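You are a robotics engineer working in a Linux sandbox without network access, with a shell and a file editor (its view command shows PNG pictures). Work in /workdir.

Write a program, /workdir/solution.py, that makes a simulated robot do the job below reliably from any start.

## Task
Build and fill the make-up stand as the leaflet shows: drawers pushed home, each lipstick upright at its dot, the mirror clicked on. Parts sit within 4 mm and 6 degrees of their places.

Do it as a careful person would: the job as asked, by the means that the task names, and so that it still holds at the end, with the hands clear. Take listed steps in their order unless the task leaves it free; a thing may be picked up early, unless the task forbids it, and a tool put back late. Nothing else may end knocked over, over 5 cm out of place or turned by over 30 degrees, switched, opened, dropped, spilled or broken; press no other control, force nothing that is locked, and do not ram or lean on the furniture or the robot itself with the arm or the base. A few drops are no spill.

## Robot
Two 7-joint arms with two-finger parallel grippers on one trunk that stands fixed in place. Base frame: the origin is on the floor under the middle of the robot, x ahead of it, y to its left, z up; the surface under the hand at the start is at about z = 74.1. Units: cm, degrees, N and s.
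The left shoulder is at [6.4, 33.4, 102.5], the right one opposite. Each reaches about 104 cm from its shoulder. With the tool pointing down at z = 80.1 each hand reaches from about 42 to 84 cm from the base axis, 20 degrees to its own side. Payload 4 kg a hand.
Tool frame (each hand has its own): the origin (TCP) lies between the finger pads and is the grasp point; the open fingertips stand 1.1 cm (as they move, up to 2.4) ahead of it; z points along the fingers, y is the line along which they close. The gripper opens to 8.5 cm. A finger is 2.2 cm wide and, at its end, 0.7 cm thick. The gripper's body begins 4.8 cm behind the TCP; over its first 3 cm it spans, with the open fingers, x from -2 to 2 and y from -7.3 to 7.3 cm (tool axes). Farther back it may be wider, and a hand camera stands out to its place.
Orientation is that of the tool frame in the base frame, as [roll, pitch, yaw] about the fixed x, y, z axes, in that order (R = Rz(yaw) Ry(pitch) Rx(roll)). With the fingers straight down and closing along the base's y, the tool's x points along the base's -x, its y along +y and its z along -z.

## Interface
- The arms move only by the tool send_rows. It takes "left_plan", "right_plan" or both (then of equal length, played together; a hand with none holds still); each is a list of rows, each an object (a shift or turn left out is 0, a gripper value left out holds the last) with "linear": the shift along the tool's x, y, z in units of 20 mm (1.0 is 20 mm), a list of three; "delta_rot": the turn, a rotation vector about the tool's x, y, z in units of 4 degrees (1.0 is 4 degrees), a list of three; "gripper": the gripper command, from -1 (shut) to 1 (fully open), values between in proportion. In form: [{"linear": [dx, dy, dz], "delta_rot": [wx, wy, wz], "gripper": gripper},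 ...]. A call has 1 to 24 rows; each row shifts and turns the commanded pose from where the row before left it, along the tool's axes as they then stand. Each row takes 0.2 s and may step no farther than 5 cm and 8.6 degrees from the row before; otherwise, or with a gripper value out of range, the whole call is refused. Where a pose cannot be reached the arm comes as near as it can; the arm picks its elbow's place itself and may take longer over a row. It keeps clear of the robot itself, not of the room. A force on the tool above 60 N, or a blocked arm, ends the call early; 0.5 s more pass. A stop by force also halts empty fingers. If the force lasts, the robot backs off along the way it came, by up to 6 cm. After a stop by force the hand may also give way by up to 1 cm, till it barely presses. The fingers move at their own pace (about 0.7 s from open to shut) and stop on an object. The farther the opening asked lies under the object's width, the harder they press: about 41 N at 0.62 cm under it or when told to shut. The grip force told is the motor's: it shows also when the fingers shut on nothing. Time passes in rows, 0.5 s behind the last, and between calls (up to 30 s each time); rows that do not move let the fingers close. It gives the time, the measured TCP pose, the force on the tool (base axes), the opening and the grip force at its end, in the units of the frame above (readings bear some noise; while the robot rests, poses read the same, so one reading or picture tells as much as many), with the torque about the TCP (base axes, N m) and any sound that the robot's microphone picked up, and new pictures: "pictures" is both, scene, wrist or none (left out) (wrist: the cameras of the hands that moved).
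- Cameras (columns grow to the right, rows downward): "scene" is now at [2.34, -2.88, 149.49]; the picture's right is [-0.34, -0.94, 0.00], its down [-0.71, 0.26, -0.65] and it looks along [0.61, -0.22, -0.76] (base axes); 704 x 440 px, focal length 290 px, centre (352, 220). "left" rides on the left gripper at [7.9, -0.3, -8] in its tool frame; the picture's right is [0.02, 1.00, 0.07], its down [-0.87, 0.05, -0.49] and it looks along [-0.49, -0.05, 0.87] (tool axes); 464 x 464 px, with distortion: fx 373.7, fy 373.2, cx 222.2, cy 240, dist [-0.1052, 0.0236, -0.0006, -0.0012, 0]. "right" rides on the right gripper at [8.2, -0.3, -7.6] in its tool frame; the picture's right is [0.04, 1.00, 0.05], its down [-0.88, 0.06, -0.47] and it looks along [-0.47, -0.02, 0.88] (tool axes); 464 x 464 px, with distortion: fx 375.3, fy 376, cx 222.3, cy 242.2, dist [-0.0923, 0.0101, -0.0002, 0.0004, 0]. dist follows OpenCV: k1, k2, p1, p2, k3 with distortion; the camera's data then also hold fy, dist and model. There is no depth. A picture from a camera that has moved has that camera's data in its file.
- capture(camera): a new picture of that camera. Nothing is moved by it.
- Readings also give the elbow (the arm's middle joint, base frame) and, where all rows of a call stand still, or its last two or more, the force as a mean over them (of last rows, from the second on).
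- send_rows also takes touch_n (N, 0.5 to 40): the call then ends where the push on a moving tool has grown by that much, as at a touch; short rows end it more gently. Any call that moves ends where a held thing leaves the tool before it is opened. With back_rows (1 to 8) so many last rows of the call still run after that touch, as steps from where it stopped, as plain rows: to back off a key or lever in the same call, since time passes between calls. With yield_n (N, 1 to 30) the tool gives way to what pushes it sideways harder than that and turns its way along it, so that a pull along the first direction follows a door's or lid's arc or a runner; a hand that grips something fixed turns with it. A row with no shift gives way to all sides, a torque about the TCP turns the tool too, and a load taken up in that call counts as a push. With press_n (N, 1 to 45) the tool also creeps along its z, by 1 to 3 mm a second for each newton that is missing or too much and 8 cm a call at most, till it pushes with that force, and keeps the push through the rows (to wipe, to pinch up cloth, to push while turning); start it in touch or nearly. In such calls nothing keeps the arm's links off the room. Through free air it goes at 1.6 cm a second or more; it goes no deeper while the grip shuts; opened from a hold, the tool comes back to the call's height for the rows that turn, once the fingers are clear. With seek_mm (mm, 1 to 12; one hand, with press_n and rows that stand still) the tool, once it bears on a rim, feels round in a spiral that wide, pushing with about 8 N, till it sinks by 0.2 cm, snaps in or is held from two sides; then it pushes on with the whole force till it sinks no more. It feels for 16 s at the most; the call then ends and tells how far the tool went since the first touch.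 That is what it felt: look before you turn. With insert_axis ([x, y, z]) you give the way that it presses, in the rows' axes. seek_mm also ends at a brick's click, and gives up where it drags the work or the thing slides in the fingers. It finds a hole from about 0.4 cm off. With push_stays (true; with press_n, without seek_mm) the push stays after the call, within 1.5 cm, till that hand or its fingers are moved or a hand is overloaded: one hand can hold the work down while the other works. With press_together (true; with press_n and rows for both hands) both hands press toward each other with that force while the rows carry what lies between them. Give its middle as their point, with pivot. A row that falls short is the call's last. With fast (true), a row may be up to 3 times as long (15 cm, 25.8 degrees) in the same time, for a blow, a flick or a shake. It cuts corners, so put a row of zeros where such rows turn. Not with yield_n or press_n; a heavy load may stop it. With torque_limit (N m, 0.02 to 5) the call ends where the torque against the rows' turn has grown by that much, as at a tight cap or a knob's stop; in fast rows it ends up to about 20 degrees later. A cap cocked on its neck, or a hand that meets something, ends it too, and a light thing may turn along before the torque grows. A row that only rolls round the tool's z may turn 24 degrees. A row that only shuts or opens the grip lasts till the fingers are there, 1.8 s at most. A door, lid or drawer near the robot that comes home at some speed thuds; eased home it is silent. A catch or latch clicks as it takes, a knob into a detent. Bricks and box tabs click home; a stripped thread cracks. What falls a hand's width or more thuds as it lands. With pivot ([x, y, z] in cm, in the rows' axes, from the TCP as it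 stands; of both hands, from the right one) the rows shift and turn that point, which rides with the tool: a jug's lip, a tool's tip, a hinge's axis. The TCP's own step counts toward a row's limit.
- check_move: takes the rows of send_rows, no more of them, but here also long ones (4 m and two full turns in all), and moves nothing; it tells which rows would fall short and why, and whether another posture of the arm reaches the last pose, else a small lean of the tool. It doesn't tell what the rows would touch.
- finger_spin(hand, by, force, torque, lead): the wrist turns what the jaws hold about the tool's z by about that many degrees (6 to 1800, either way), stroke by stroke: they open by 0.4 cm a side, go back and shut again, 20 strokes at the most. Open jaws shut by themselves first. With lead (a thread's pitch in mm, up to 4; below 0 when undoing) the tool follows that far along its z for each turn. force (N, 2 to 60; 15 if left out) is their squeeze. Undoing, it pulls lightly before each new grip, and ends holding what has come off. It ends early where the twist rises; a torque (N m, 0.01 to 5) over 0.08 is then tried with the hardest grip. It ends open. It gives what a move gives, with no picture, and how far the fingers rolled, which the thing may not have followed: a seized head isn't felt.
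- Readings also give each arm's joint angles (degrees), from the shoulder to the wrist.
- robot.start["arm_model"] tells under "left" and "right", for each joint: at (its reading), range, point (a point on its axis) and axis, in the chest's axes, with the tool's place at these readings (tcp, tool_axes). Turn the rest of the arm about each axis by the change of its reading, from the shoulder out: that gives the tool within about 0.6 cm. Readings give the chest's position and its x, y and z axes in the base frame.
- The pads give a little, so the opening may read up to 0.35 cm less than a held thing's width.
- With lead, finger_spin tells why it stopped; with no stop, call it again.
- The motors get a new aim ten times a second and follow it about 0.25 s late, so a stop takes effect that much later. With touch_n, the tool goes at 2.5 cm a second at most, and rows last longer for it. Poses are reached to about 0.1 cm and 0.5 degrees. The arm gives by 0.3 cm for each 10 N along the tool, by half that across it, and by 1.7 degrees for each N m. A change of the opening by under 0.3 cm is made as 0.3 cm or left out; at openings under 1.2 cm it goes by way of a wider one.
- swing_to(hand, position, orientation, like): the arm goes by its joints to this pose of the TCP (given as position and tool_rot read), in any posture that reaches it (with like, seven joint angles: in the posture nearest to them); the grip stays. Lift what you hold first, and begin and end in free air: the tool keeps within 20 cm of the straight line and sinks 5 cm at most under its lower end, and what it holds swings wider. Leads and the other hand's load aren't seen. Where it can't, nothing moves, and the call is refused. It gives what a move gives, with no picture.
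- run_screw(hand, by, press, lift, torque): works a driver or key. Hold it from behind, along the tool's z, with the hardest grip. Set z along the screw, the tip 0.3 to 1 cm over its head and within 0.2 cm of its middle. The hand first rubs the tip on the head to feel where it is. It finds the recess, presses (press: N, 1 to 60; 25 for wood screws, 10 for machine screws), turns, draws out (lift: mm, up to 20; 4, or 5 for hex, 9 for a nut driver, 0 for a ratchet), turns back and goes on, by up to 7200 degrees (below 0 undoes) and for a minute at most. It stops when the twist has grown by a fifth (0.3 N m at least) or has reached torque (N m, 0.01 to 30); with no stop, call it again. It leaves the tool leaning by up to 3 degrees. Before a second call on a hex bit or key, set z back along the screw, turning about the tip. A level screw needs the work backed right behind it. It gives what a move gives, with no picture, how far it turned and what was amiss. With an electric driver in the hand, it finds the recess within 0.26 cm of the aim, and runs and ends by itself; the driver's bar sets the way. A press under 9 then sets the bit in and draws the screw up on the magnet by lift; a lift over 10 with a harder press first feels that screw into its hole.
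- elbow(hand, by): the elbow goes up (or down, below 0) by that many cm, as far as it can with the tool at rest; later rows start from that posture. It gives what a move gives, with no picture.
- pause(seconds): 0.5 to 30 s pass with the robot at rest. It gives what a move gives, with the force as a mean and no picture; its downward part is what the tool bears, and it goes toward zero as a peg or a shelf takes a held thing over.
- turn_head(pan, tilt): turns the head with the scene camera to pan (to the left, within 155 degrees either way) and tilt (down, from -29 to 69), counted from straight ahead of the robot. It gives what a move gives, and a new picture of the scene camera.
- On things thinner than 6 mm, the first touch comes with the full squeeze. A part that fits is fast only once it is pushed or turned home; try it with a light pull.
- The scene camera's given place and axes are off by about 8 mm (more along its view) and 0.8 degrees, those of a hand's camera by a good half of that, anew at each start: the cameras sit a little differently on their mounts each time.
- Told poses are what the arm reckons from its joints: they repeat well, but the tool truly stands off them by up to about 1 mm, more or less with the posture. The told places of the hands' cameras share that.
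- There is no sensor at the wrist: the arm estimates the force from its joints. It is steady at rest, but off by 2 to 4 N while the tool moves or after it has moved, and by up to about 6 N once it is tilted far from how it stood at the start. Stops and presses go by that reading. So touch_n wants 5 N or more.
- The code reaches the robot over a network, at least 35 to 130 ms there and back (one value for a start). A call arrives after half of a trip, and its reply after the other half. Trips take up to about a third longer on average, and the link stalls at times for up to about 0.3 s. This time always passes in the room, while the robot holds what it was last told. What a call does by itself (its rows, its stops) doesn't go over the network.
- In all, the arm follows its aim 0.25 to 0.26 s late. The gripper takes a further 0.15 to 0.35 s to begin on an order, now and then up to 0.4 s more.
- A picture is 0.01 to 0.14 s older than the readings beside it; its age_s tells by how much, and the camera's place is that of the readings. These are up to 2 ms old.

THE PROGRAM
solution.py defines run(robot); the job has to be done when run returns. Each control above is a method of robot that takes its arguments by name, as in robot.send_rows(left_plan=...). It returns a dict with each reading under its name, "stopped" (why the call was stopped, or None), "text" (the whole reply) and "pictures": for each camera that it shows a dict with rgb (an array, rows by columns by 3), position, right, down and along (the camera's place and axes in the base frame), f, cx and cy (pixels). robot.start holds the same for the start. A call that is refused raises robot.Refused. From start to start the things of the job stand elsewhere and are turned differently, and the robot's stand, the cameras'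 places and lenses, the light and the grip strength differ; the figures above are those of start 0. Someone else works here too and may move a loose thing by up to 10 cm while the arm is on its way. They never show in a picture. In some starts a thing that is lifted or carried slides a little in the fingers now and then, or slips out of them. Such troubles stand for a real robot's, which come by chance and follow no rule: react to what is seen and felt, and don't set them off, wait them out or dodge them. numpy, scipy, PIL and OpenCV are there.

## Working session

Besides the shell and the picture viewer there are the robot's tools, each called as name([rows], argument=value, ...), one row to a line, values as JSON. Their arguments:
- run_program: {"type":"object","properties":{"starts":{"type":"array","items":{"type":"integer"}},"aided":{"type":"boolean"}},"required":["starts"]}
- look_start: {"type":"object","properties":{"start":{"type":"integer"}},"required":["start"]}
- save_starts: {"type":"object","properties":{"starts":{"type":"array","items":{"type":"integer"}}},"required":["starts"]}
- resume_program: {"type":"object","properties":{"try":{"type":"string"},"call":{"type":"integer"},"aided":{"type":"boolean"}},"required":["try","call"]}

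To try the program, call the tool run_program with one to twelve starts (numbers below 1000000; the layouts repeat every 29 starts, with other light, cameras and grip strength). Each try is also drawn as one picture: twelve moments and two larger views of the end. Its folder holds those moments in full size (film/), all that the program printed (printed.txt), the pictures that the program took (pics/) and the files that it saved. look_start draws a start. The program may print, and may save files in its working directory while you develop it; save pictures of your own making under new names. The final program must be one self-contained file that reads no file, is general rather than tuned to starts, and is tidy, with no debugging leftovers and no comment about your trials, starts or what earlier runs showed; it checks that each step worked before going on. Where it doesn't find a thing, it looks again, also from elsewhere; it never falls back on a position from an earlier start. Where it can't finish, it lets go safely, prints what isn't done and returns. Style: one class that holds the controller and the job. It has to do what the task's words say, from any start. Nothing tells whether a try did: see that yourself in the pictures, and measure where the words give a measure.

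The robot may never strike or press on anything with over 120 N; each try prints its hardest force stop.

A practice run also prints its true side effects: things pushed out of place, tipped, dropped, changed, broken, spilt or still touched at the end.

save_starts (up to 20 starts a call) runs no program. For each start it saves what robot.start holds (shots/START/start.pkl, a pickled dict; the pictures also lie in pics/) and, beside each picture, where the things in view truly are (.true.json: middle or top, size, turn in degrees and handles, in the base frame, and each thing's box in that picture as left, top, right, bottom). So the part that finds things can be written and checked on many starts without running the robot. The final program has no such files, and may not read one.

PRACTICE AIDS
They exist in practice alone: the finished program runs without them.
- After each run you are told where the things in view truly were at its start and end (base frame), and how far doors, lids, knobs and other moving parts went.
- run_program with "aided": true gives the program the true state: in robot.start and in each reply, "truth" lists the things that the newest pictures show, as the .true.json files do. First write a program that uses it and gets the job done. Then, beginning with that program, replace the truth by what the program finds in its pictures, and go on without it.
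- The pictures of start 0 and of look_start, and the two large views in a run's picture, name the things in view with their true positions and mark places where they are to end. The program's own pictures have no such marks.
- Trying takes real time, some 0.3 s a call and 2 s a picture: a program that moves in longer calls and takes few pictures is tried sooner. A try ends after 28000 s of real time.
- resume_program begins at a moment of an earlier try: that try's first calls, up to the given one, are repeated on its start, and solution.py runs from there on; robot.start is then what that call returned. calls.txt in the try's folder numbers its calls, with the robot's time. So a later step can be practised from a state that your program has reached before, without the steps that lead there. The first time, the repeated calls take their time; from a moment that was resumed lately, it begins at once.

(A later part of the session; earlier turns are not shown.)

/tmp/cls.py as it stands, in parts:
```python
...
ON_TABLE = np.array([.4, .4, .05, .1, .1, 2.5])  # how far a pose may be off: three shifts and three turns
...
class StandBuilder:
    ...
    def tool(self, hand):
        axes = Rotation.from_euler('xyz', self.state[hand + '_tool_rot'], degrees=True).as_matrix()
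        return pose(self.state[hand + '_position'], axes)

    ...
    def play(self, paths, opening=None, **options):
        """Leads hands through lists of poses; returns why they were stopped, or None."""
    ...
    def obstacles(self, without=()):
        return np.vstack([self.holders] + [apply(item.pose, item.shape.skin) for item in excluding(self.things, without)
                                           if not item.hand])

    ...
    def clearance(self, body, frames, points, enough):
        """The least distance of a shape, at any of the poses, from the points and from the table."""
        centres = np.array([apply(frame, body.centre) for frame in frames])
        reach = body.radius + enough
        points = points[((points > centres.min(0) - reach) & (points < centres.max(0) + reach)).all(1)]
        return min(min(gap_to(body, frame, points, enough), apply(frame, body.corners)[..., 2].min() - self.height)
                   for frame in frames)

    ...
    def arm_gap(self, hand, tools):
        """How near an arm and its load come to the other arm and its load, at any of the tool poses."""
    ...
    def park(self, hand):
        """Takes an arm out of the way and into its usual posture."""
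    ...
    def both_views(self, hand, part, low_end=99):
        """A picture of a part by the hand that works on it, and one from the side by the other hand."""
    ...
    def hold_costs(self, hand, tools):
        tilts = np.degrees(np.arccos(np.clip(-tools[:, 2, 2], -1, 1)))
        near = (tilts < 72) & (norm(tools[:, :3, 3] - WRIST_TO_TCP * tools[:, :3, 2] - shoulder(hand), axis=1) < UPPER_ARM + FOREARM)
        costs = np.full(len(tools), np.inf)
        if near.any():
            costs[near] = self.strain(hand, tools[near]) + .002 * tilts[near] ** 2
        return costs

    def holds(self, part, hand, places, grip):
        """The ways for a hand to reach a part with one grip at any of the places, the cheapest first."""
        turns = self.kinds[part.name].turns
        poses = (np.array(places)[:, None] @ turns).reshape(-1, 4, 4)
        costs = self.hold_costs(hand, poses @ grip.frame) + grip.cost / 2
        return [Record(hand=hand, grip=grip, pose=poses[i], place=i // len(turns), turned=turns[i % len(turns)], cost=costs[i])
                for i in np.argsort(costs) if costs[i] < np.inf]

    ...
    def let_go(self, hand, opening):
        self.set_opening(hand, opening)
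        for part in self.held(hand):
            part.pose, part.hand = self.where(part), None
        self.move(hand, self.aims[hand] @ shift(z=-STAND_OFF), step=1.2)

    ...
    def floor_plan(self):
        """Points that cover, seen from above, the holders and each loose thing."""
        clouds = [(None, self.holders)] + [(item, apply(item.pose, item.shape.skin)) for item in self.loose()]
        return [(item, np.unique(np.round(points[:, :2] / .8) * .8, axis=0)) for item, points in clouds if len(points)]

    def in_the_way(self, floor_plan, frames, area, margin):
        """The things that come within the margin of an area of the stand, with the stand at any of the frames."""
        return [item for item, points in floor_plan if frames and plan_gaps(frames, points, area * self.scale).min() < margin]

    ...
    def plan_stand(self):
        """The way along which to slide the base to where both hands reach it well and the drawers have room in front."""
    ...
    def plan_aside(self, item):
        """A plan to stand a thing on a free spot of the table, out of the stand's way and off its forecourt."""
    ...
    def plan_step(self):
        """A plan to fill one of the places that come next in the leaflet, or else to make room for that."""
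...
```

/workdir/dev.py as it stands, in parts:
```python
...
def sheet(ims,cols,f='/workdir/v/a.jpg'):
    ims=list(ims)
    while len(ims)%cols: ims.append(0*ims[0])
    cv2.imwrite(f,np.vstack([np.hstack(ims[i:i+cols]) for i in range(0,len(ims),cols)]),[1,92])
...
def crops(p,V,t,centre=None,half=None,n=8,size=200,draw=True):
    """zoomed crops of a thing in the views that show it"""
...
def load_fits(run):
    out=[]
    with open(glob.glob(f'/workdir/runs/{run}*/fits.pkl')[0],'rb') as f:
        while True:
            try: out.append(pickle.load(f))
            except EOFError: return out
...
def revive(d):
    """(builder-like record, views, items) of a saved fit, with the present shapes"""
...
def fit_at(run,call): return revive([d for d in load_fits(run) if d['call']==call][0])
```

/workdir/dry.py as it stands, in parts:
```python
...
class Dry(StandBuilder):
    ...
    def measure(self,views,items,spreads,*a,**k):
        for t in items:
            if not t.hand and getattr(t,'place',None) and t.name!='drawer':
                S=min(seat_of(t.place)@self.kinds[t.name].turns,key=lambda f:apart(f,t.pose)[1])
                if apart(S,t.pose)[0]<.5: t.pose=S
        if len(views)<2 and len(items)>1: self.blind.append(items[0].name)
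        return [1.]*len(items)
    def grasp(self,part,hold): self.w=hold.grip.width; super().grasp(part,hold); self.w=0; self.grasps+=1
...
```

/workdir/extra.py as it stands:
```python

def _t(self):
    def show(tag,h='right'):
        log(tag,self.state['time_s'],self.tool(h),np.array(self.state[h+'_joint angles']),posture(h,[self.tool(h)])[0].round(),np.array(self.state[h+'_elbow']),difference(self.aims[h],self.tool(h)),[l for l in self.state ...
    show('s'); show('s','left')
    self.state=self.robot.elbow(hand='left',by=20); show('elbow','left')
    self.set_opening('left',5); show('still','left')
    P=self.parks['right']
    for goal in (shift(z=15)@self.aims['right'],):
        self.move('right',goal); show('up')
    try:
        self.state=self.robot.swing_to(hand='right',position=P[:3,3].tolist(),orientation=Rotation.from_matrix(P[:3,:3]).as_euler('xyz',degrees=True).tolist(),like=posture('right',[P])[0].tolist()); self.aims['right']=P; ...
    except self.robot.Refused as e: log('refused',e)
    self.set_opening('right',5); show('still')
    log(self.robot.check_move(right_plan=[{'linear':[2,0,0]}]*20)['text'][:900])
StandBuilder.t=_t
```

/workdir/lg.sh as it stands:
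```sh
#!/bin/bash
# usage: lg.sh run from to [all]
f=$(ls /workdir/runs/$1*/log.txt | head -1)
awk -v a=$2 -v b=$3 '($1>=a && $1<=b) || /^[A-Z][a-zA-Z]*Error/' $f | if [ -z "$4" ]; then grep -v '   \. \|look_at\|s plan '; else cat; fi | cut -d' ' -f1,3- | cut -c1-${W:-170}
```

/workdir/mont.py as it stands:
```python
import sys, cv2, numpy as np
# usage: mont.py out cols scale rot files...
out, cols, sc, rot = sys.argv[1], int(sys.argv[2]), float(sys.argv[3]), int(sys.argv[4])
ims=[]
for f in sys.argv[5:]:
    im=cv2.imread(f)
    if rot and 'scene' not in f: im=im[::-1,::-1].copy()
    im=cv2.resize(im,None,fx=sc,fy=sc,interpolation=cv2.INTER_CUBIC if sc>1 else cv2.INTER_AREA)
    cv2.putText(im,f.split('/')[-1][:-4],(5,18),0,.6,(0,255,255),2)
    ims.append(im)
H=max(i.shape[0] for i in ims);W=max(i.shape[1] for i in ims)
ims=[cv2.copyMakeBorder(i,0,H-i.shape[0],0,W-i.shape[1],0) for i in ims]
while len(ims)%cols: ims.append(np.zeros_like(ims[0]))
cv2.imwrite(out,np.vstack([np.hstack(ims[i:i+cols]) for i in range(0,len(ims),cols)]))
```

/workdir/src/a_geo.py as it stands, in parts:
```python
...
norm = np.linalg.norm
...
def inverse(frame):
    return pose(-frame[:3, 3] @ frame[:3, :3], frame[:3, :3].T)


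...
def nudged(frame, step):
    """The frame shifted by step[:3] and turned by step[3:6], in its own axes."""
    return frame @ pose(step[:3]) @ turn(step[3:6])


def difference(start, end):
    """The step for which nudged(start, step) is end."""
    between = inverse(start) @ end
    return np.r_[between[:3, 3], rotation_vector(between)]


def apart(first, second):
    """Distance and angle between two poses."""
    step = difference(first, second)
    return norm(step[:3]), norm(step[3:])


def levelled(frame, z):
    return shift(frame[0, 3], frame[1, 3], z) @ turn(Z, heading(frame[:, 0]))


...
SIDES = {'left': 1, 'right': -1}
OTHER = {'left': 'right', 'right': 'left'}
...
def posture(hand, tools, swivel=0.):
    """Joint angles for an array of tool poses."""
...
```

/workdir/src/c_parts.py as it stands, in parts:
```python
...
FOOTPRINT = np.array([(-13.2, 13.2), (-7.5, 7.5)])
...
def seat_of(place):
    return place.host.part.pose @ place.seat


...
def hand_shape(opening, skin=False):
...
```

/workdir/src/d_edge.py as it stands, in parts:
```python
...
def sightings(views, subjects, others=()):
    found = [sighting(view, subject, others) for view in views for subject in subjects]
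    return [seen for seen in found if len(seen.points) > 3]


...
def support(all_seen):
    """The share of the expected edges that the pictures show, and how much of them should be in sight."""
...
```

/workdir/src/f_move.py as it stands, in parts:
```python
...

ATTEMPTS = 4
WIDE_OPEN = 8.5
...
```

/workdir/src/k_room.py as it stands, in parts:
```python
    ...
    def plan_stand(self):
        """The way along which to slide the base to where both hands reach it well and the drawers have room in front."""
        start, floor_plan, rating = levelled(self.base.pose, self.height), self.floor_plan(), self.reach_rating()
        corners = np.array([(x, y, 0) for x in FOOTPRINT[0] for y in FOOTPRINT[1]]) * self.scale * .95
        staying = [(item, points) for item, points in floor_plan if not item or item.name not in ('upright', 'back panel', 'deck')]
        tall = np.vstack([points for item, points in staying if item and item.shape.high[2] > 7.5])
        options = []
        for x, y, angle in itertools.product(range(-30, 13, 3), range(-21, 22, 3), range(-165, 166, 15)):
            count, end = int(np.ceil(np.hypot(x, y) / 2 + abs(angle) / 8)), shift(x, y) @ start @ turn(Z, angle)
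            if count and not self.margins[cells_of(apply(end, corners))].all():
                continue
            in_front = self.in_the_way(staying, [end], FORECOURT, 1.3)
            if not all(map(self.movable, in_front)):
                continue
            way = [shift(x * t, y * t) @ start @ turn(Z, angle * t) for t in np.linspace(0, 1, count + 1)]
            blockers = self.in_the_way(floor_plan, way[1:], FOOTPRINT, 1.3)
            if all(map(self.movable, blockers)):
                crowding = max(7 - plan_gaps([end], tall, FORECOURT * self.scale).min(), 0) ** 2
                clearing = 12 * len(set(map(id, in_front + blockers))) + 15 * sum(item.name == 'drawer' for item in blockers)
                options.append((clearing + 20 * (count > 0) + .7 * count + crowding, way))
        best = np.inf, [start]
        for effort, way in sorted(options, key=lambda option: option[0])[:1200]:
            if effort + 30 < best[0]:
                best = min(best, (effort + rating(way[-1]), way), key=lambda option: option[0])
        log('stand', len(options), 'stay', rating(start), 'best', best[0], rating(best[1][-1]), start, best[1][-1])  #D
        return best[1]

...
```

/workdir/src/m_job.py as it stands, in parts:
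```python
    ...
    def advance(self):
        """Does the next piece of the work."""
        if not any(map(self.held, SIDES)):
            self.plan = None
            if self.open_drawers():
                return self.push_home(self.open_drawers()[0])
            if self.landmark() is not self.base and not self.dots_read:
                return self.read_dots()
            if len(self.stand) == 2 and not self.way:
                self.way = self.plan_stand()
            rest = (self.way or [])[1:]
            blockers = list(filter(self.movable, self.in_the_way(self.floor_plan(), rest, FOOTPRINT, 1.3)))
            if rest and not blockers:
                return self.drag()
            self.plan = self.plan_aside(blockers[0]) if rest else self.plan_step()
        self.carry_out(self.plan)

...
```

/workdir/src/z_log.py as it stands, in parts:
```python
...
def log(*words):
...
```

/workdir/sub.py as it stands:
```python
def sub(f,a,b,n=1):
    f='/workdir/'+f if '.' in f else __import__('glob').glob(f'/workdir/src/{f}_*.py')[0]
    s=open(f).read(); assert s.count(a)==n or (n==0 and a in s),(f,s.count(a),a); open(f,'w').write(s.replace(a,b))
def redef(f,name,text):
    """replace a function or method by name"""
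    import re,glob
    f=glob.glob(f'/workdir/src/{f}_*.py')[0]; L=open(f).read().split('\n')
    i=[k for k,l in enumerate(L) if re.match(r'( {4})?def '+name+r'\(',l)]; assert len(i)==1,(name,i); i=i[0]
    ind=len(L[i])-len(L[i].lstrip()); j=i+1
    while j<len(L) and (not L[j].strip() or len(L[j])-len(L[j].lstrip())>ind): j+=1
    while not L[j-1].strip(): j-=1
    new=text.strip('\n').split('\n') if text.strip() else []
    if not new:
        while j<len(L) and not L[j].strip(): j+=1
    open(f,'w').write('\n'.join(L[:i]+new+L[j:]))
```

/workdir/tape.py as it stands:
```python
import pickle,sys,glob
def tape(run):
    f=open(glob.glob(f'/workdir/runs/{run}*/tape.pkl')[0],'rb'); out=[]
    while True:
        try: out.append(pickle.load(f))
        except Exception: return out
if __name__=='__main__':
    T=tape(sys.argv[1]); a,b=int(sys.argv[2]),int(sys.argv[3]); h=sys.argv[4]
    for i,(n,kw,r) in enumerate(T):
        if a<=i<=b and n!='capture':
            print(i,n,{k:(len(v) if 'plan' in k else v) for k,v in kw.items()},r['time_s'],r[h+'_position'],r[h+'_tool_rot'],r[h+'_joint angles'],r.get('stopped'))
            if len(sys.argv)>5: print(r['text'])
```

View /workdir/v/a.jpg

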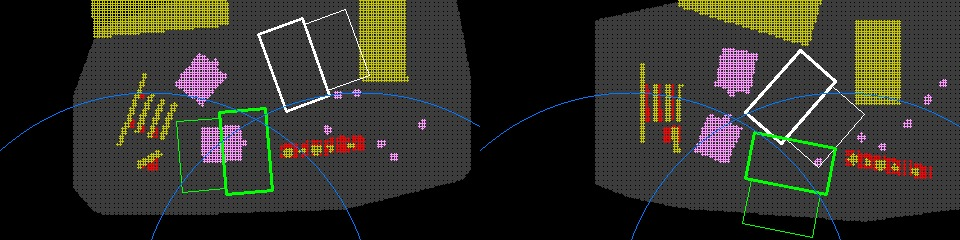

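```bash
cd /workdir && python - <<'E'
from sub import *
redef('k','drag','''
    def plan_drag(self):
        """The hold on an upright by which the base can be slid farthest along its way, or None."""
        points, best = self.obstacles(self.stand), None
        frames = np.array(self.way) @ inverse(self.base.pose)
        for upright, hand, grip in itertools.product(self.stand[1:], SIDES, self.kinds['upright'].grips):
            for hold in self.holds(upright, hand, [upright.pose], grip) if (grip.point == (0, 0, 5.2)).all() else ():
                tools = frames @ hold.pose @ grip.frame
                costs, rolls = self.hold_costs(hand, tools), np.unwrap(posture(hand, tools)[:, 6], period=360)
                free = [self.clearance(hand_shape(3.), [tool], points, 1) > .5 for tool in tools]
                hold.count = np.argmin(np.r_[(costs < 14) & (abs(rolls) < 180) & free, False])
                hold.cost += 10 * (len(frames) - hold.count) + costs[:hold.count].max(initial=0)
                if hold.count > 1 and (not best or hold.cost < best.cost):
                    best, hold.opening, hold.part = hold, 3., upright
        return best

    def drag(self, hold):
        """Slides the base by an upright that sits in it, as far along its way as one grip goes."""
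        log('DRAG', hold.hand, hold.grip.lean, hold.count, len(self.way))  #D
        hand, frames = hold.hand, np.array(self.way[:hold.count]) @ inverse(self.base.pose)
        self.grasp(hold.part, hold)
        tools, start = list(frames @ self.aims[hand]), self.tool(hand)
        try:
            if self.arm_gap(hand, tools) < 5:
                self.park(OTHER[hand])
            self.play({hand: [nudged(first, difference(first, second) * t) for first, second in zip(tools, tools[1:])
                              for t in (.25, .5, .75, 1)]}, touch_n=14)
        finally:
            self.base.pose = levelled(self.tool(hand) @ inverse(start) @ self.base.pose, self.height)
            self.let_go(hand, hold.opening)
        for upright in self.stand[1:]:
            upright.pose = seat_of(upright.place)
        self.measure(self.both_views(hand, self.base), [self.base], [ON_TABLE], self.stand[1:])
        self.way = self.way[hold.count - 1:] if apart(self.base.pose, self.way[hold.count - 1])[0] < 1.5 else None
''')
sub('k','''            if all(map(self.movable, blockers)):
                crowding''','''            handles = (way @ self.stand[-1].place.seat)[1:, :2, 3]
            if all(map(self.movable, blockers)) and (norm(handles[:, None] - tall, axis=2) > 7.5).all():
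                crowding''')
sub('m','''            if len(self.stand) == 2 and not self.way:
                self.way = self.plan_stand()
            rest = (self.way or [])[1:]
            blockers = list(filter(self.movable, self.in_the_way(self.floor_plan(), rest, FOOTPRINT, 1.3)))
            if rest and not blockers:
                return self.drag()
            self.plan = self.plan_aside(blockers[0]) if rest else self.plan_step()
''','''            self.way = (self.way or self.plan_stand()) if self.stand[-1].name == 'upright' else None
            rest = (self.way or [])[1:]
            blockers = list(filter(self.movable, self.in_the_way(self.floor_plan(), rest, FOOTPRINT, 1.3)))
            hold = rest and not blockers and self.plan_drag()
            if hold:
                return self.drag(hold)
            self.plan = self.plan_aside(blockers[0]) if blockers else self.plan_step()
''')
sub('f','ATTEMPTS = 4','ATTEMPTS = 5')
E
python dry.py; python build.py
```

```text
2: 19/19 grasps 20 drags 1 rows 2557 64s  faults [4.2, 4.2, 8.1]  
7: 19/19 grasps 22 drags 1 rows 2575 51s  faults []  
9: 19/19 grasps 24 drags 1 rows 2907 59s deck38H drawer42H faults [5.7]  
12: 19/19 grasps 22 drags 2 rows 2722 49s  faults []  
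14: 19/19 grasps 20 drags 1 rows 2334 58s  faults []  
20: 19/19 grasps 20 drags 1 rows 2150 48s  faults []  
21: 19/19 grasps 21 drags 1 rows 2415 53s deck56H faults [5.1]  
24: 19/19 grasps 19 drags 0 rows 2321 45s  faults []  
25: 19/19 grasps 19 drags 0 rows 2264 45s  faults []  
2094 lines
```

run_program(starts=[0,1,2,3,4,9])

```text
start 0: the program ran to its end; ended at 1070 s after 658 calls; force stops 0; side effects: none; picture: runs/029_start0/film.png
truly, at the start (base frame, cm): make-up stand base middle [65.2, -16.5, 74.8], turned 160.0 degrees; upright panel middle [72.3, 28.7, 78.0], turned 129.0 degrees; upright panel middle [75.9, 25.0, 78.0], turned 129.0 degrees; upright panel middle [78.3, 22.0, 78.0], turned 129.0 degrees; white back panel middle [71.1, 31.0, 77.6], turned -141.0 degrees; pink drawer middle [50.4, 5.2, 76.7], turned -121.0 degrees; pink drawer middle [72.1, 2.3, 76.7], turned -85.0 degrees; top deck middle [69.4, -49.9, 75.9], turned -76.0 degrees; ruby lipstick middle [36.5, -54.4, 77.5], turned 29.0 degrees; rose lipstick middle [53.4, -45.1, 77.5], turned 79.0 degrees; coral lipstick middle [61.9, -28.7, 77.5], turned 40.0 degrees; plum lipstick middle [49.6, -62.4, 77.5], turned -172.0 degrees; cocoa lipstick middle [45.1, -27.3, 77.5], turned -4.0 degrees; onyx lipstick middle [41.9, -23.6, 77.5], turned -83.0 degrees; black powder brush middle [44.7, -36.0, 80.9], turned 147.0 degrees; teal shadow brush middle [44.5, -40.3, 80.1], turned 172.0 degrees
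truly, at the end (base frame, cm): make-up stand base middle [53.5, -13.6, 74.8], turned -171.0 degrees; upright panel middle [64.7, -11.8, 78.2], turned 9.0 degrees; upright panel middle [42.3, -15.4, 78.2], turned 10.0 degrees; upright panel middle [53.5, -13.6, 78.2], turned 9.0 degrees; pink drawer middle [59.0, -12.0, 78.1], turned -171.0 degrees; pink drawer middle [47.9, -13.8, 78.1], turned -171.0 degrees; top deck middle [53.6, -14.0, 82.8], turned -171.0 degrees; ruby lipstick middle [62.0, -12.3, 85.7], turned 84.0 degrees; rose lipstick middle [58.7, -12.9, 85.7], turned 118.0 degrees; coral lipstick middle [55.2, -13.5, 85.7], turned 66.0 degrees; plum lipstick middle [51.8, -14.0, 85.7], turned -115.0 degrees; cocoa lipstick middle [48.4, -14.6, 85.7], turned 65.0 degrees; onyx lipstick middle [45.0, -15.2, 85.7], turned -26.0 degrees; black powder brush middle [44.9, -20.1, 88.3], turned -160.0 degrees; teal shadow brush middle [49.0, -19.4, 87.5], turned -136.0 degrees; teal shadow brush middle [59.6, -17.7, 87.5], turned -19.0 degrees
Mishap: the drawer is not in its place.
Mishap: the post is not where it was.
Mishap: the post is not where it was.
Mishap: the fingers did not close on the post.
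Mishap: the post is not where it was.
Not done: post, mirror.
calls 658 real 1112

start 1: the program ran to its end; ended at 1198 s after 713 calls; force stops 0; side effects: none; picture: runs/029_start1/film.png
truly, at the start (base frame, cm): make-up stand base middle [69.8, -5.7, 74.9], turned -92.0 degrees; upright panel middle [64.9, 32.9, 78.2], turned 95.0 degrees; upright panel middle [65.2, 29.0, 78.2], turned 95.0 degrees; upright panel middle [65.6, 25.0, 78.2], turned 95.0 degrees; white back panel middle [64.5, 36.8, 77.8], turned -175.0 degrees; pink drawer middle [52.1, 0.7, 76.9], turned -50.0 degrees; pink drawer middle [71.2, 16.4, 76.9], turned -94.0 degrees; top deck middle [83.6, -39.2, 76.0], turned -69.0 degrees; ruby lipstick middle [54.0, -24.8, 77.8], turned -98.0 degrees; rose lipstick middle [62.4, -23.1, 77.8], turned 103.0 degrees; coral lipstick middle [67.6, -47.4, 77.8], turned -131.0 degrees; plum lipstick middle [60.4, -46.2, 77.8], turned -131.0 degrees; cocoa lipstick middle [54.3, -13.8, 77.8], turned -64.0 degrees; onyx lipstick middle [59.5, -32.4, 77.8], turned -111.0 degrees; black powder brush middle [48.7, -26.3, 81.2], turned -79.0 degrees; teal shadow brush middle [49.9, -30.5, 80.4], turned 128.0 degrees
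truly, at the end (base frame, cm): make-up stand base middle [61.4, -5.8, 74.9], turned -90.0 degrees; upright panel middle [61.5, 5.7, 78.4], turned 90.0 degrees; upright panel middle [61.5, -5.9, 78.4], turned 90.0 degrees; upright panel middle [61.5, -17.4, 78.4], turned 90.0 degrees; pink drawer middle [60.7, -0.1, 78.3], turned -90.0 degrees; pink drawer middle [60.7, -11.7, 78.3], turned -90.0 degrees; top deck middle [62.0, -5.9, 83.1], turned -90.0 degrees; ruby lipstick middle [61.7, 2.9, 86.1], turned -41.0 degrees; rose lipstick middle [61.7, -0.6, 86.1], turned 121.0 degrees; coral lipstick middle [61.7, -4.1, 86.1], turned -101.0 degrees; plum lipstick middle [61.7, -7.7, 86.1], turned -57.0 degrees; cocoa lipstick middle [61.7, -11.2, 86.1], turned -69.0 degrees; onyx lipstick middle [61.7, -14.7, 86.1], turned -81.0 degrees; black powder brush middle [66.7, 3.8, 88.7], turned -74.0 degrees; teal shadow brush middle [66.7, -0.3, 87.9], turned -173.0 degrees; teal shadow brush middle [66.7, -11.4, 87.9], turned 73.0 degrees
Mishap: the upright has slipped out of the fingers.
Mishap: the cocoa lipstick has slipped out of the fingers.
The stand is built and filled.
calls 713 real 1220

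start 2: the program ran to its end; ended at 880 s after 531 calls; force stops 0; side effects: none; picture: runs/029_start2/film.png
truly, at the start (base frame, cm): make-up stand base middle [64.9, 18.9, 74.8], turned -78.0 degrees; upright panel middle [58.9, 63.1, 78.1], turned 136.0 degrees; upright panel middle [63.3, 59.7, 78.1], turned 135.0 degrees; upright panel middle [65.5, 58.9, 78.1], turned 136.0 degrees; white back panel middle [57.7, 65.2, 77.7], turned -135.0 degrees; pink drawer middle [45.2, 29.3, 76.8], turned -168.0 degrees; pink drawer middle [66.6, 42.2, 76.8], turned 101.0 degrees; top deck middle [85.3, -8.7, 75.9], turned -178.0 degrees; ruby lipstick middle [61.4, -8.5, 77.7], turned -128.0 degrees; rose lipstick middle [57.6, -25.6, 77.7], turned 74.0 degrees; coral lipstick middle [70.4, -21.4, 77.7], turned 24.0 degrees; plum lipstick middle [66.2, 3.3, 77.7], turned -41.0 degrees; cocoa lipstick middle [63.3, -15.7, 77.7], turned -98.0 degrees; onyx lipstick middle [65.4, -7.2, 77.7], turned -97.0 degrees; black powder brush middle [48.5, -0.1, 81.1], turned 77.0 degrees; teal shadow brush middle [49.3, -4.4, 80.3], turned -79.0 degrees
truly, at the end (base frame, cm): make-up stand base middle [62.0, 18.6, 74.8], turned -92.0 degrees; upright panel middle [62.5, 30.1, 78.3], turned 88.0 degrees; upright panel middle [62.1, 18.5, 78.3], turned 88.0 degrees; upright panel middle [66.3, 58.2, 77.6], turned 135.0 degrees; white back panel middle [57.7, 65.2, 77.7], turned -135.0 degrees; pink drawer middle [45.2, 29.3, 76.8], turned -168.0 degrees; pink drawer middle [66.6, 42.2, 76.8], turned 101.0 degrees; top deck middle [85.3, -8.7, 75.9], turned -178.0 degrees; ruby lipstick middle [61.4, -8.5, 77.7], turned -128.0 degrees; rose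 lipstick middle [57.6, -25.6, 77.7], turned 74.0 degrees; coral lipstick middle [70.4, -21.4, 77.7], turned 24.0 degrees; plum lipstick middle [66.2, 3.3, 77.7], turned -41.0 degrees; cocoa lipstick middle [63.3, -15.7, 77.7], turned -98.0 degrees; onyx lipstick middle [65.4, -7.2, 77.7], turned -97.0 degrees; black powder brush middle [48.5, -0.1, 81.1], turned 77.0 degrees; teal shadow brush middle [49.3, -4.4, 80.3], turned -79.0 degrees
Mishap: the upright is not where it was.
Mishap: the fingers did not close on the upright.
Mishap: the upright is nowhere to be seen.
Mishap: the upright is nowhere to be seen.
Mishap: the upright is nowhere to be seen.
Not done: upright, upright, back panel, deck, drawer, drawer, ruby lipstick, rose lipstick, coral lipstick, plum lipstick, cocoa lipstick, onyx lipstick, powder brush, powder brush, shadow brush, shadow brush, post, mirror.
calls 531 real 913

start 3: the program ran to its end; ended at 651 s after 328 calls; force stops 0; side effects: none; picture: runs/029_start3/film.png
truly, at the start (base frame, cm): make-up stand base middle [72.0, -0.1, 74.8], turned -87.0 degrees; upright panel middle [75.0, 46.1, 78.0], turned 78.0 degrees; upright panel middle [74.2, 42.3, 78.0], turned 78.0 degrees; upright panel middle [73.3, 38.6, 78.0], turned 78.0 degrees; white back panel middle [75.8, 49.8, 77.6], turned 168.0 degrees; pink drawer middle [53.3, 7.8, 76.7], turned -66.0 degrees; pink drawer middle [71.8, 25.8, 76.7], turned -13.0 degrees; top deck middle [74.5, -37.0, 75.9], turned 76.0 degrees; ruby lipstick middle [56.8, -6.8, 77.5], turned -132.0 degrees; rose lipstick middle [63.1, -18.2, 77.5], turned -139.0 degrees; coral lipstick middle [63.8, -32.9, 77.5], turned 57.0 degrees; plum lipstick middle [62.1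, -44.4, 77.5], turned 23.0 degrees; cocoa lipstick middle [56.8, -16.6, 77.5], turned -79.0 degrees; onyx lipstick middle [60.2, -30.4, 77.5], turned -50.0 degrees; black powder brush middle [51.6, -12.1, 80.9], turned -61.0 degrees; teal shadow brush middle [49.0, -31.1, 80.1], turned -165.0 degrees
truly, at the end (base frame, cm): make-up stand base middle [57.2, 5.9, 74.8], turned -100.0 degrees; upright panel middle [55.2, -5.3, 78.2], turned 79.0 degrees; upright panel middle [57.3, 5.8, 78.2], turned 79.0 degrees; upright panel middle [59.3, 17.0, 78.2], turned 79.0 degrees; white back panel middle [58.5, 32.3, 77.2], turned -101.0 degrees; pink drawer middle [89.2, -18.2, 76.7], turned -65.0 degrees; pink drawer middle [71.8, 25.8, 76.7], turned -13.0 degrees; top deck middle [74.5, -37.0, 75.9], turned 76.0 degrees; ruby lipstick middle [59.0, -22.8, 77.5], turned -147.0 degrees; rose lipstick middle [63.1, -18.2, 77.5], turned -139.0 degrees; coral lipstick middle [63.8, -32.9, 77.5], turned 57.0 degrees; plum lipstick middle [62.1, -44.4, 77.5], turned 23.0 degrees; cocoa lipstick middle [56.8, -16.6, 77.5], turned -79.0 degrees; onyx lipstick middle [60.2, -30.4, 77.5], turned -50.0 degrees; black powder brush middle [51.6, -12.1, 80.9], turned -61.0 degrees; teal shadow brush middle [49.0, -31.1, 80.1], turned -165.0 degrees
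Mishap: the right arm did not arrive.
Mishap: the right arm did not arrive.
Mishap: the right arm did not arrive.
Mishap: the right arm did not arrive.
Mishap: the right arm did not arrive.
Not done: back panel, deck, drawer, drawer, ruby lipstick, rose lipstick, coral lipstick, plum lipstick, cocoa lipstick, onyx lipstick, powder brush, powder brush, shadow brush, shadow brush, post, mirror.
calls 328 real 718

start 4: the program ran to its end; ended at 1246 s after 683 calls; force stops 0; side effects: none; picture: runs/029_start4/film.png
truly, at the start (base frame, cm): make-up stand base middle [73.0, -6.4, 73.9], turned 172.0 degrees; upright panel middle [63.2, 40.1, 77.2], turned 101.0 degrees; upright panel middle [63.9, 36.2, 77.2], turned 101.0 degrees; upright panel middle [64.7, 32.4, 77.2], turned 101.0 degrees; white back panel middle [62.4, 43.9, 76.9], turned -169.0 degrees; pink drawer middle [48.3, 10.4, 75.9], turned -168.0 degrees; pink drawer middle [62.1, 17.3, 75.9], turned 167.0 degrees; top deck middle [75.7, -40.4, 75.1], turned -55.0 degrees; ruby lipstick middle [62.0, -17.3, 76.8], turned -80.0 degrees; rose lipstick middle [58.5, -27.6, 76.8], turned -75.0 degrees; coral lipstick middle [44.0, -37.4, 76.8], turned -60.0 degrees; plum lipstick middle [77.4, -19.0, 76.8], turned -104.0 degrees; cocoa lipstick middle [59.1, -41.4, 76.8], turned -115.0 degrees; onyx lipstick middle [51.4, -32.1, 76.8], turned -53.0 degrees; black powder brush middle [48.8, -8.0, 80.2], turned 79.0 degrees; teal shadow brush middle [47.7, -12.2, 79.4], turned -125.0 degrees
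truly, at the end (base frame, cm): make-up stand base middle [54.4, 3.8, 73.9], turned 146.0 degrees; upright panel middle [44.8, 10.1, 77.5], turned -34.0 degrees; upright panel middle [54.4, 3.7, 77.5], turned 146.0 degrees; white back panel middle [50.8, -1.5, 77.0], turned 146.0 degrees; top deck middle [54.1, 3.4, 82.1], turned 146.0 degrees; ruby lipstick middle [61.5, -1.3, 85.1], turned -67.0 degrees; rose lipstick middle [58.6, 0.7, 85.1], turned -110.0 degrees; coral lipstick middle [55.7, 2.7, 85.1], turned -34.0 degrees; plum lipstick middle [52.8, 4.6, 85.1], turned -79.0 degrees; cocoa lipstick middle [49.9, 6.6, 85.1], turned -74.0 degrees; onyx lipstick middle [47.0, 8.4, 85.1], turned -12.0 degrees; black powder brush middle [43.4, 4.9, 87.7], turned -75.0 degrees; teal shadow brush middle [56.0, -3.6, 86.9], turned -83.0 degrees; teal shadow brush middle [46.9, 2.5, 86.9], turned 92.0 degrees; black powder brush middle [59.6, -5.9, 87.7], turned -116.0 degrees; gold mirror stem middle [51.4, -0.6, 85.2], turned -124.0 degrees
Mishap: it found no way there; nothing moved.
Mishap: it found no way there; nothing moved.
Mishap: it found no way there; nothing moved.
The stand is built and filled.
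calls 680 real 1320

start 9: the program ran to its end; ended at 1314 s after 699 calls; force stops 0; side effects: none; picture: runs/029_start9/film.png
truly, at the start (base frame, cm): make-up stand base middle [84.8, -11.9, 74.5], turned 20.0 degrees; upright panel middle [69.6, 34.9, 77.8], turned 69.0 degrees; upright panel middle [68.2, 31.2, 77.8], turned 70.0 degrees; upright panel middle [66.9, 27.6, 77.8], turned 70.0 degrees; white back panel middle [70.9, 38.6, 77.4], turned -20.0 degrees; pink drawer middle [60.0, 9.9, 76.5], turned 4.0 degrees; pink drawer middle [80.9, 16.7, 76.5], turned 50.0 degrees; top deck middle [93.1, -39.6, 75.6], turned 2.0 degrees; ruby lipstick middle [55.7, -43.3, 77.3], turned -101.0 degrees; rose lipstick middle [66.2, -52.2, 77.3], turned -69.0 degrees; coral lipstick middle [60.1, -39.0, 77.3], turned 48.0 degrees; plum lipstick middle [75.0, -25.6, 77.3], turned -117.0 degrees; cocoa lipstick middle [76.0, -31.6, 77.3], turned -97.0 degrees; onyx lipstick middle [64.6, -22.2, 77.3], turned -107.0 degrees; black powder brush middle [57.3, -10.2, 80.7], turned 69.0 degrees; teal shadow brush middle [57.8, -14.6, 79.9], turned 142.0 degrees
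truly, at the end (base frame, cm): make-up stand base middle [64.3, 9.0, 74.5], turned -69.0 degrees; upright panel middle [68.6, -1.7, 78.0], turned 110.0 degrees; upright panel middle [64.5, 9.0, 78.0], turned 111.0 degrees; upright panel middle [60.4, 19.8, 78.0], turned -70.0 degrees; white back panel middle [70.3, 11.3, 77.5], turned 111.0 degrees; pink drawer middle [65.7, 3.4, 77.8], turned -69.0 degrees; pink drawer middle [61.6, 14.1, 77.8], turned -69.0 degrees; top deck middle [64.9, 9.2, 82.6], turned -69.0 degrees; ruby lipstick middle [61.5, 17.3, 85.6], turned -50.0 degrees; rose lipstick middle [62.8, 14.0, 85.6], turned -18.0 degrees; coral lipstick middle [64.0, 10.8, 85.6], turned -36.0 degrees; plum lipstick middle [65.3, 7.4, 85.6], turned -51.0 degrees; cocoa lipstick middle [66.5, 4.2, 85.6], turned -62.0 degrees; onyx lipstick middle [67.7, 0.9, 85.6], turned -161.0 degrees; black powder brush middle [65.8, 20.0, 88.2], turned 68.0 degrees; teal shadow brush middle [67.3, 16.0, 87.4], turned -77.0 degrees
Mishap: the left arm did not arrive.
Mishap: the post is not where it was.
The stand is built and filled.
calls 699 real 1408
```

```bash
cd /workdir; for i in 0 1 2 3 4 9; do cp runs/029_start$i/world.pkl w/$i.pkl; done; cat > mis.sh <<'E'
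#!/bin/bash
# usage: mis.sh run [before] [after]
W=${W:-190} ./lg.sh $1 0 99999 | awk '!($2=="still" && $(NF-7)>.55)' | grep -v 'POINT' | grep -B${2:-3} -A${3:-3} 'MISHAP' | sed 's/work>advance>//; s/carry_out>//'
E
chmod +x mis.sh; ./lg.sh 029_start0 0 60 | grep 'likeliest' | awk '{printf "%s ", $0; if (NR%3==0) print ""}' | sed 's/[0-9]* likeliest //g'; echo; ./mis.sh 029_start0 3 3
```

```text
base 0.81 6 [65.41 -16.56 74.04] deck 0.54 19 [69.15 -50.11 74.16] drawer 0.73 6 [73.02 2.31 74.21] 
drawer 0.71 6 [51.25 4.69 74.2] base 0.83 6 [65.28 -16.59 74.1] deck 0.55 6 [69.03 -50.07 74.12] 
drawer 0.82 6 [73.08 2.29 74.11] drawer 0.77 6 [51.25 4.7 74.1] leaflet 0.86 6 [87.21 3.12 74.63] 
upright 0.85 1 [72.27 28.68 74.39] back panel 0.87 1 [71.1 30.99 74.41] upright 0.82 1 [75.94 24.97 74.43] 
upright 0.81 1 [78.36 21.98 74.4] ruby lipstick 0.46 19 [36.48 -54.4 74.06] rose lipstick 0.63 1 [53.42 -45.09 74.1] 
coral lipstick 0.69 1 [61.91 -28.77 74.08] plum lipstick 0.56 1 [49.6 -62.42 74.1] cocoa lipstick 0.63 1 [45.13 -27.33 74.12] 
onyx lipstick 0.69 1 [41.97 -23.64 74.09] powder brush 0.59 1 [44.71 -36.06 74.5] powder brush 0.58 1 [44.42 -44.63 74.53] 
shadow brush 0.57 1 [44.58 -40.38 74.55] shadow brush 0.52 19 [44.01 -55.3 74.5] post 0.50 19 [44.21 -49.02 74.4] 
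mirror 0.56 1 [48.22 17.85 74.8] 
246 measure drawer 0.88 [0.04 0.09 -0.01 0.29 -0.3 0.11] deck 0.86 [0.02 0.08 0.03 -0.02 -0.08 -0.3] [-0.02 0.03 -0.02 0 0.02 -0.04]
246 PLACED drawer [-0.01 -4.88 0.03 0.34 0.09 0.75]
255 measure drawer 0.00 [0 0 0 0 0 0] deck 0.80 [-0.03 -0.04 -0.01 0.04 0.09 -0.04] [0 0 -0.01 0.04 0.05 0.07]
255 MISHAP the drawer is not in its place push_home>look_over
274 TANGLED right [73.9 -34.9 66.9 101.1 39.6 67.8 -9.4] [53.9 -26.88 106.79 -154.8 -1.7 -18.4]
276 SWING right [102.5 -40.5 95.6 76.6 40.3 96.7 0.6]
286 CHOSEN drawer left [0 -7.9 3.1] 0 5.22 2.80 left [0 -7.9 3.1] 0 6.93 3.80 meet None cost 12.15
--
544 PLACED powder brush [0 -0.01 0.07 -0.37 0.06 0]
544 CHOSEN post right [0 0 5.4] 0 0.82 3.60 right [0 0 5.4] 0 2.89 3.60 meet None cost 3.71
548 measure post 0.36 [0.09 0.1 0 0.02 0.03 0.12]
548 MISHAP the post is not where it was fetch>grasp
576 CHOSEN post right [0 0 5.4] -10 1.53 3.60 right [0 0 5.4] -10 2.18 3.60 meet None cost 3.70
580 measure post 0.34 [0.12 0.03 0 -0.03 0.03 -0.37]
580 MISHAP the post is not where it was fetch>grasp
600 TANGLED right [68.9 -30.4 68.4 101.9 33.5 63.5 -3.6] [53.93 -26.93 106.77 -154.8 -1.7 -18.4]
602 SWING right [101.8 -37.4 99.9 77.4 36.7 93.9 3.7]
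615 CHOSEN post right [0 0 5.4] 0 2.63 3.60 right [0 0 5.4] 0 5.37 3.60 meet None cost 8.00
619 measure post 0.42 [0.12 -0.19 0 -0.03 0.04 -1.36]
624 MISHAP the fingers did not close on the post fetch>grasp
652 still post 0.54 63.74 [0.03 0.09 0.02 -0.32 -0.11 0.24]
652 CHOSEN post right [0 0 5.4] -10 3.38 3.60 right [0 0 5.4] -10 4.18 3.60 meet None cost 7.56
656 measure post 0.30 [-0.11 -0.13 0 0.03 -0.04 0.23]
656 MISHAP the post is not where it was fetch>grasp
```

```bash
cd /workdir && python - <<'E'
from dev import *
ims=[]
for run,calls in (('029_start0',(548,580,619)),):
  for c in calls:
    p,V,I=fit_at(run,c); ims+=crops(p,V,I[0],n=1,size=260)+crops(p,V,I[0],n=1,size=260,draw=False)
for run in ('029_start9','029_start1','028_start14'):
    d=[d for d in load_fits(run) if d['tag']=='post'][0]; p,V,I=revive(d); ims+=crops(p,V,I[0],n=1,size=260)+crops(p,V,I[0],n=1,size=260,draw=False); print(support(sightings(V,I,p.things)))
sheet(ims,4)
E
python mont.py v/b.jpg 1 0.5 0 runs/029_start0/fit_0255_drawer.jpg; ./lg.sh 029_start0 619 624 all
```

```text
(np.float64(0.27685408866191075), np.float64(15.132709159548352))
(np.float64(0.6417831893624844), np.float64(47.57083688548425))
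(np.float64(0.6577429314073957), np.float64(28.76152047504307))
619 measure post 0.42 [0.12 -0.19 0 -0.03 0.04 -1.36]
620    . r 6 [44.44 -49.18 85.34] err [0.07 -0.08 0.13] 0.20 F [-1.2 -0.7 -1.4] open 3.61  
621    . r 4 [44.44 -49.15 81.17] err [0.11 -0.08 0.16] 0.20 F [-0.6 -1.6 -1.6] open 3.61 {'touch_n': 9} 
622    . r 2 [44.44 -49.16 81.17] err [0.11 -0.09 0.16] 0.20 F [-0.9 -1.2 -1.7] open 1.63  
623    . r 2 [44.44 -49.16 81.17] err [0.11 -0.09 0.16] 0.20 F [-1.1 -1 -1.6] open 3.56  
624    . r 7 [44.43 -49.21 88.26] err [0.03 -0.09 0.25] 0.20 F [-1.7 -3.4 -1.4] open 3.56  
624 MISHAP the fingers did not close on the post work>advance>carry_out>fetch>grasp
624 POINT mishap
```

View /workdir/v/a.jpg

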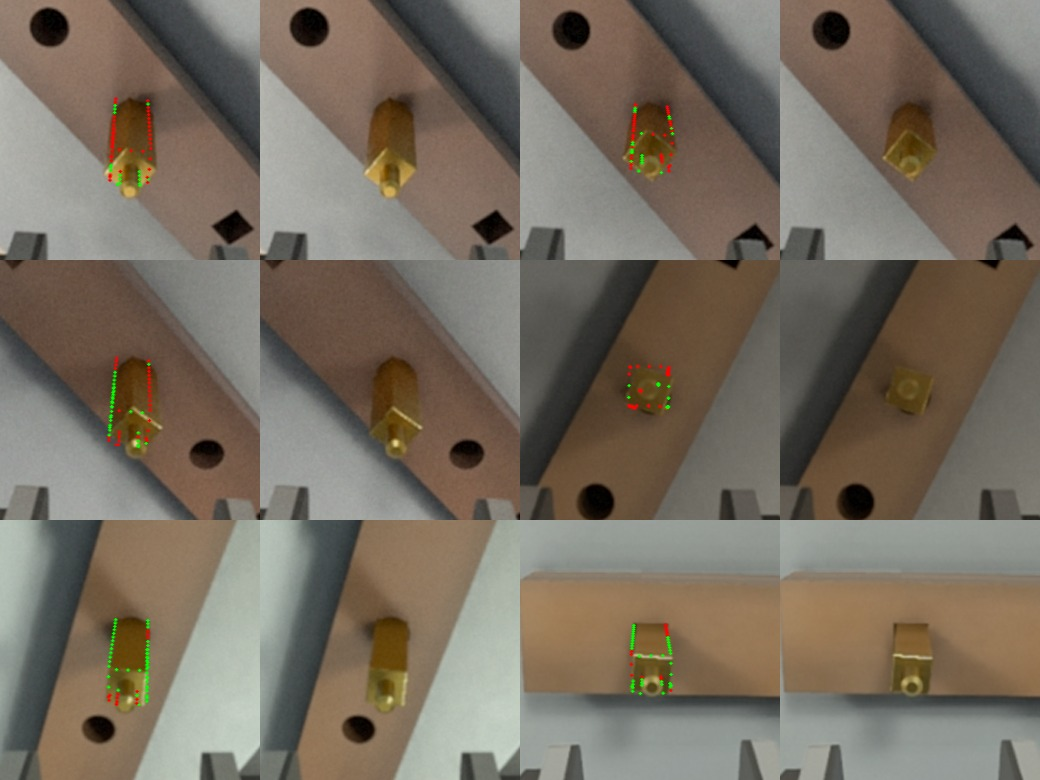

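View /workdir/v/b.jpg

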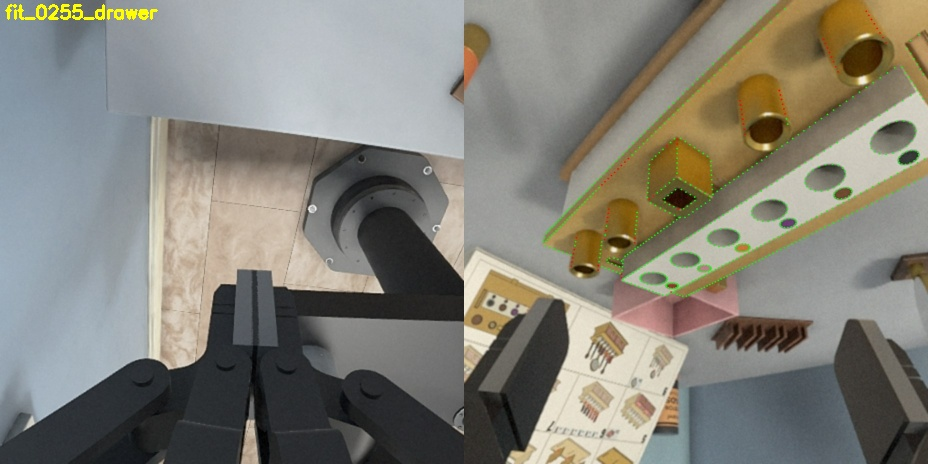

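```bash
cd /workdir && W=175 ./mis.sh 029_start2 4 6 | head -48; echo; ./mis.sh 029_start3 3 1 | head -14
```

```text
117 measure upright 0.72 [0.03 0.01 0.03 -0.07 0.33 -0.08] base 0.85 [-0.02 0.01 0.01 0.01 0.03 -0.03] [0.05 0.03 0.06 0.06 0.11 0.04]
117 PLACED upright [0.01 0.01 -0.01 0.24 -0.17 -0.19]
117 CHOSEN upright left [0 0 5.2] 0 0.12 3.20 left [0 0 5.2] 0 0.13 3.20 meet None cost 0.25
121 measure upright 0.35 [0.03 -0.1 0 0.04 -0.03 -0.69]
121 MISHAP the upright is not where it was fetch>grasp
141 TANGLED right [56.7 -16.2 73.9 101.4 11.8 56.6 17] [63.37 3.64 99.05 -146.4 -20.9 10]
143 SWING right [110.7 -22.9 106.6 88.5 21.7 85 -4.9]
155 still upright 0.36 169.59 [-0.43 -0.03 0 -0.2 -0.71 -1.13]
161 still upright 0.24 161.46 [-0.39 0.04 0.04 0.09 -0.91 -3.78]
166 likeliest upright 0.31 19 [67.25 57.15 73.42]
170 likeliest upright 0.31 19 [67.27 57.1 73.42]
--
194 likeliest upright 0.41 19 [100.91 -57.13 74.35]
194 REFOUND upright [100.91 -57.13 74.35 2 0.8 98.4]
194 CHOSEN upright right [0 4.6 6.2] -60 11.44 3.20 left [0 0 5.2] 10 0.58 3.20 meet [56 -2.3 88.14 43.3 0 180] cost 35.39
198 measure upright 0.44 [-0.75 0.03 -0.01 -0.02 -0.49 -1.37]
203 MISHAP the fingers did not close on the upright fetch>grasp
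226 TANGLED right [80.7 -43.6 60.6 101.7 50.5 76.4 -19.9] [63.24 5.18 100.16 -152.6 -5.8 -13.9]
228 SWING right [109 -38.1 83.9 88.9 38 94.4 -23]
235 still upright 0.34 42.87 [0.55 -0.04 -0.03 0.06 1.24 -0.26]
241 still upright 0.24 174.71 [0.34 0.03 0.02 -0.34 0.14 1.37]
250 likeliest upright 0.29 19 [80.54 -56.6 74.31]
254 likeliest upright 0.31 19 [80.52 -56.63 74.36]
260 likeliest upright 0.25 19 [80.48 -58.85 74.64]
279 likeliest upright 0.33 19 [67.55 56.93 73.49]
285 likeliest upright 0.32 19 [67.34 57.12 73.41]
305 likeliest upright 0.32 19 [67.44 57.03 73.42]
311 MISHAP the upright is nowhere to be seen take_stock>find
342 still upright 0.53 289.96 [0.1 -0.3 -0.25 -0.54 0.74 0.16]
342 UNSEATED upright [-0.13 0.15 -0.52 0.3 -0.67 -0.2]
342 still upright 0.45 468.08 [-0.03 -0.02 -0.03 -0.13 0.4 -0.06]
346 still upright 0.55 153.66 [0.03 0.01 -0.05 0 -0.68 0.06]
346 TANGLED right [78.7 -41.2 62.1 101.6 47.7 73.8 -17.4] [89.77 -49.67 93.97 142.3 -33.2 30.8]
348 SWING right [108.7 -35.8 86.4 88.7 35.9 93 -21]
--
367 likeliest upright 0.26 19 [80.43 -58.84 74.51]
386 likeliest upright 0.33 19 [67.21 56.94 73.71]
393 likeliest upright 0.33 19 [67.25 57.24 73.36]
413 likeliest upright 0.32 19 [67.35 57.09 73.39]
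419 MISHAP the upright is nowhere to be seen take_stock>find
421 SWING right [30.8 17.2 63.7 88.7 -15.4 83.8 33.8]
451 still upright 0.45 462.62 [-0.02 -0.04 0.04 -0.07 0.66 0.11]
455 still upright 0.54 160.91 [0.04 -0.06 0.02 -0.16 -0.38 0.05]
463 likeliest upright 0.22 19 [79.56 -56.66 74.47]
470 likeliest upright 0.20 19 [83.5 -56.16 74.56]
476 likeliest upright 0.24 19 [80.41 -52.08 74.57]
496 likeliest upright 0.29 19 [66.23 56.18 73.62]
502 likeliest upright 0.30 19 [67.43 57.02 73.46]
```

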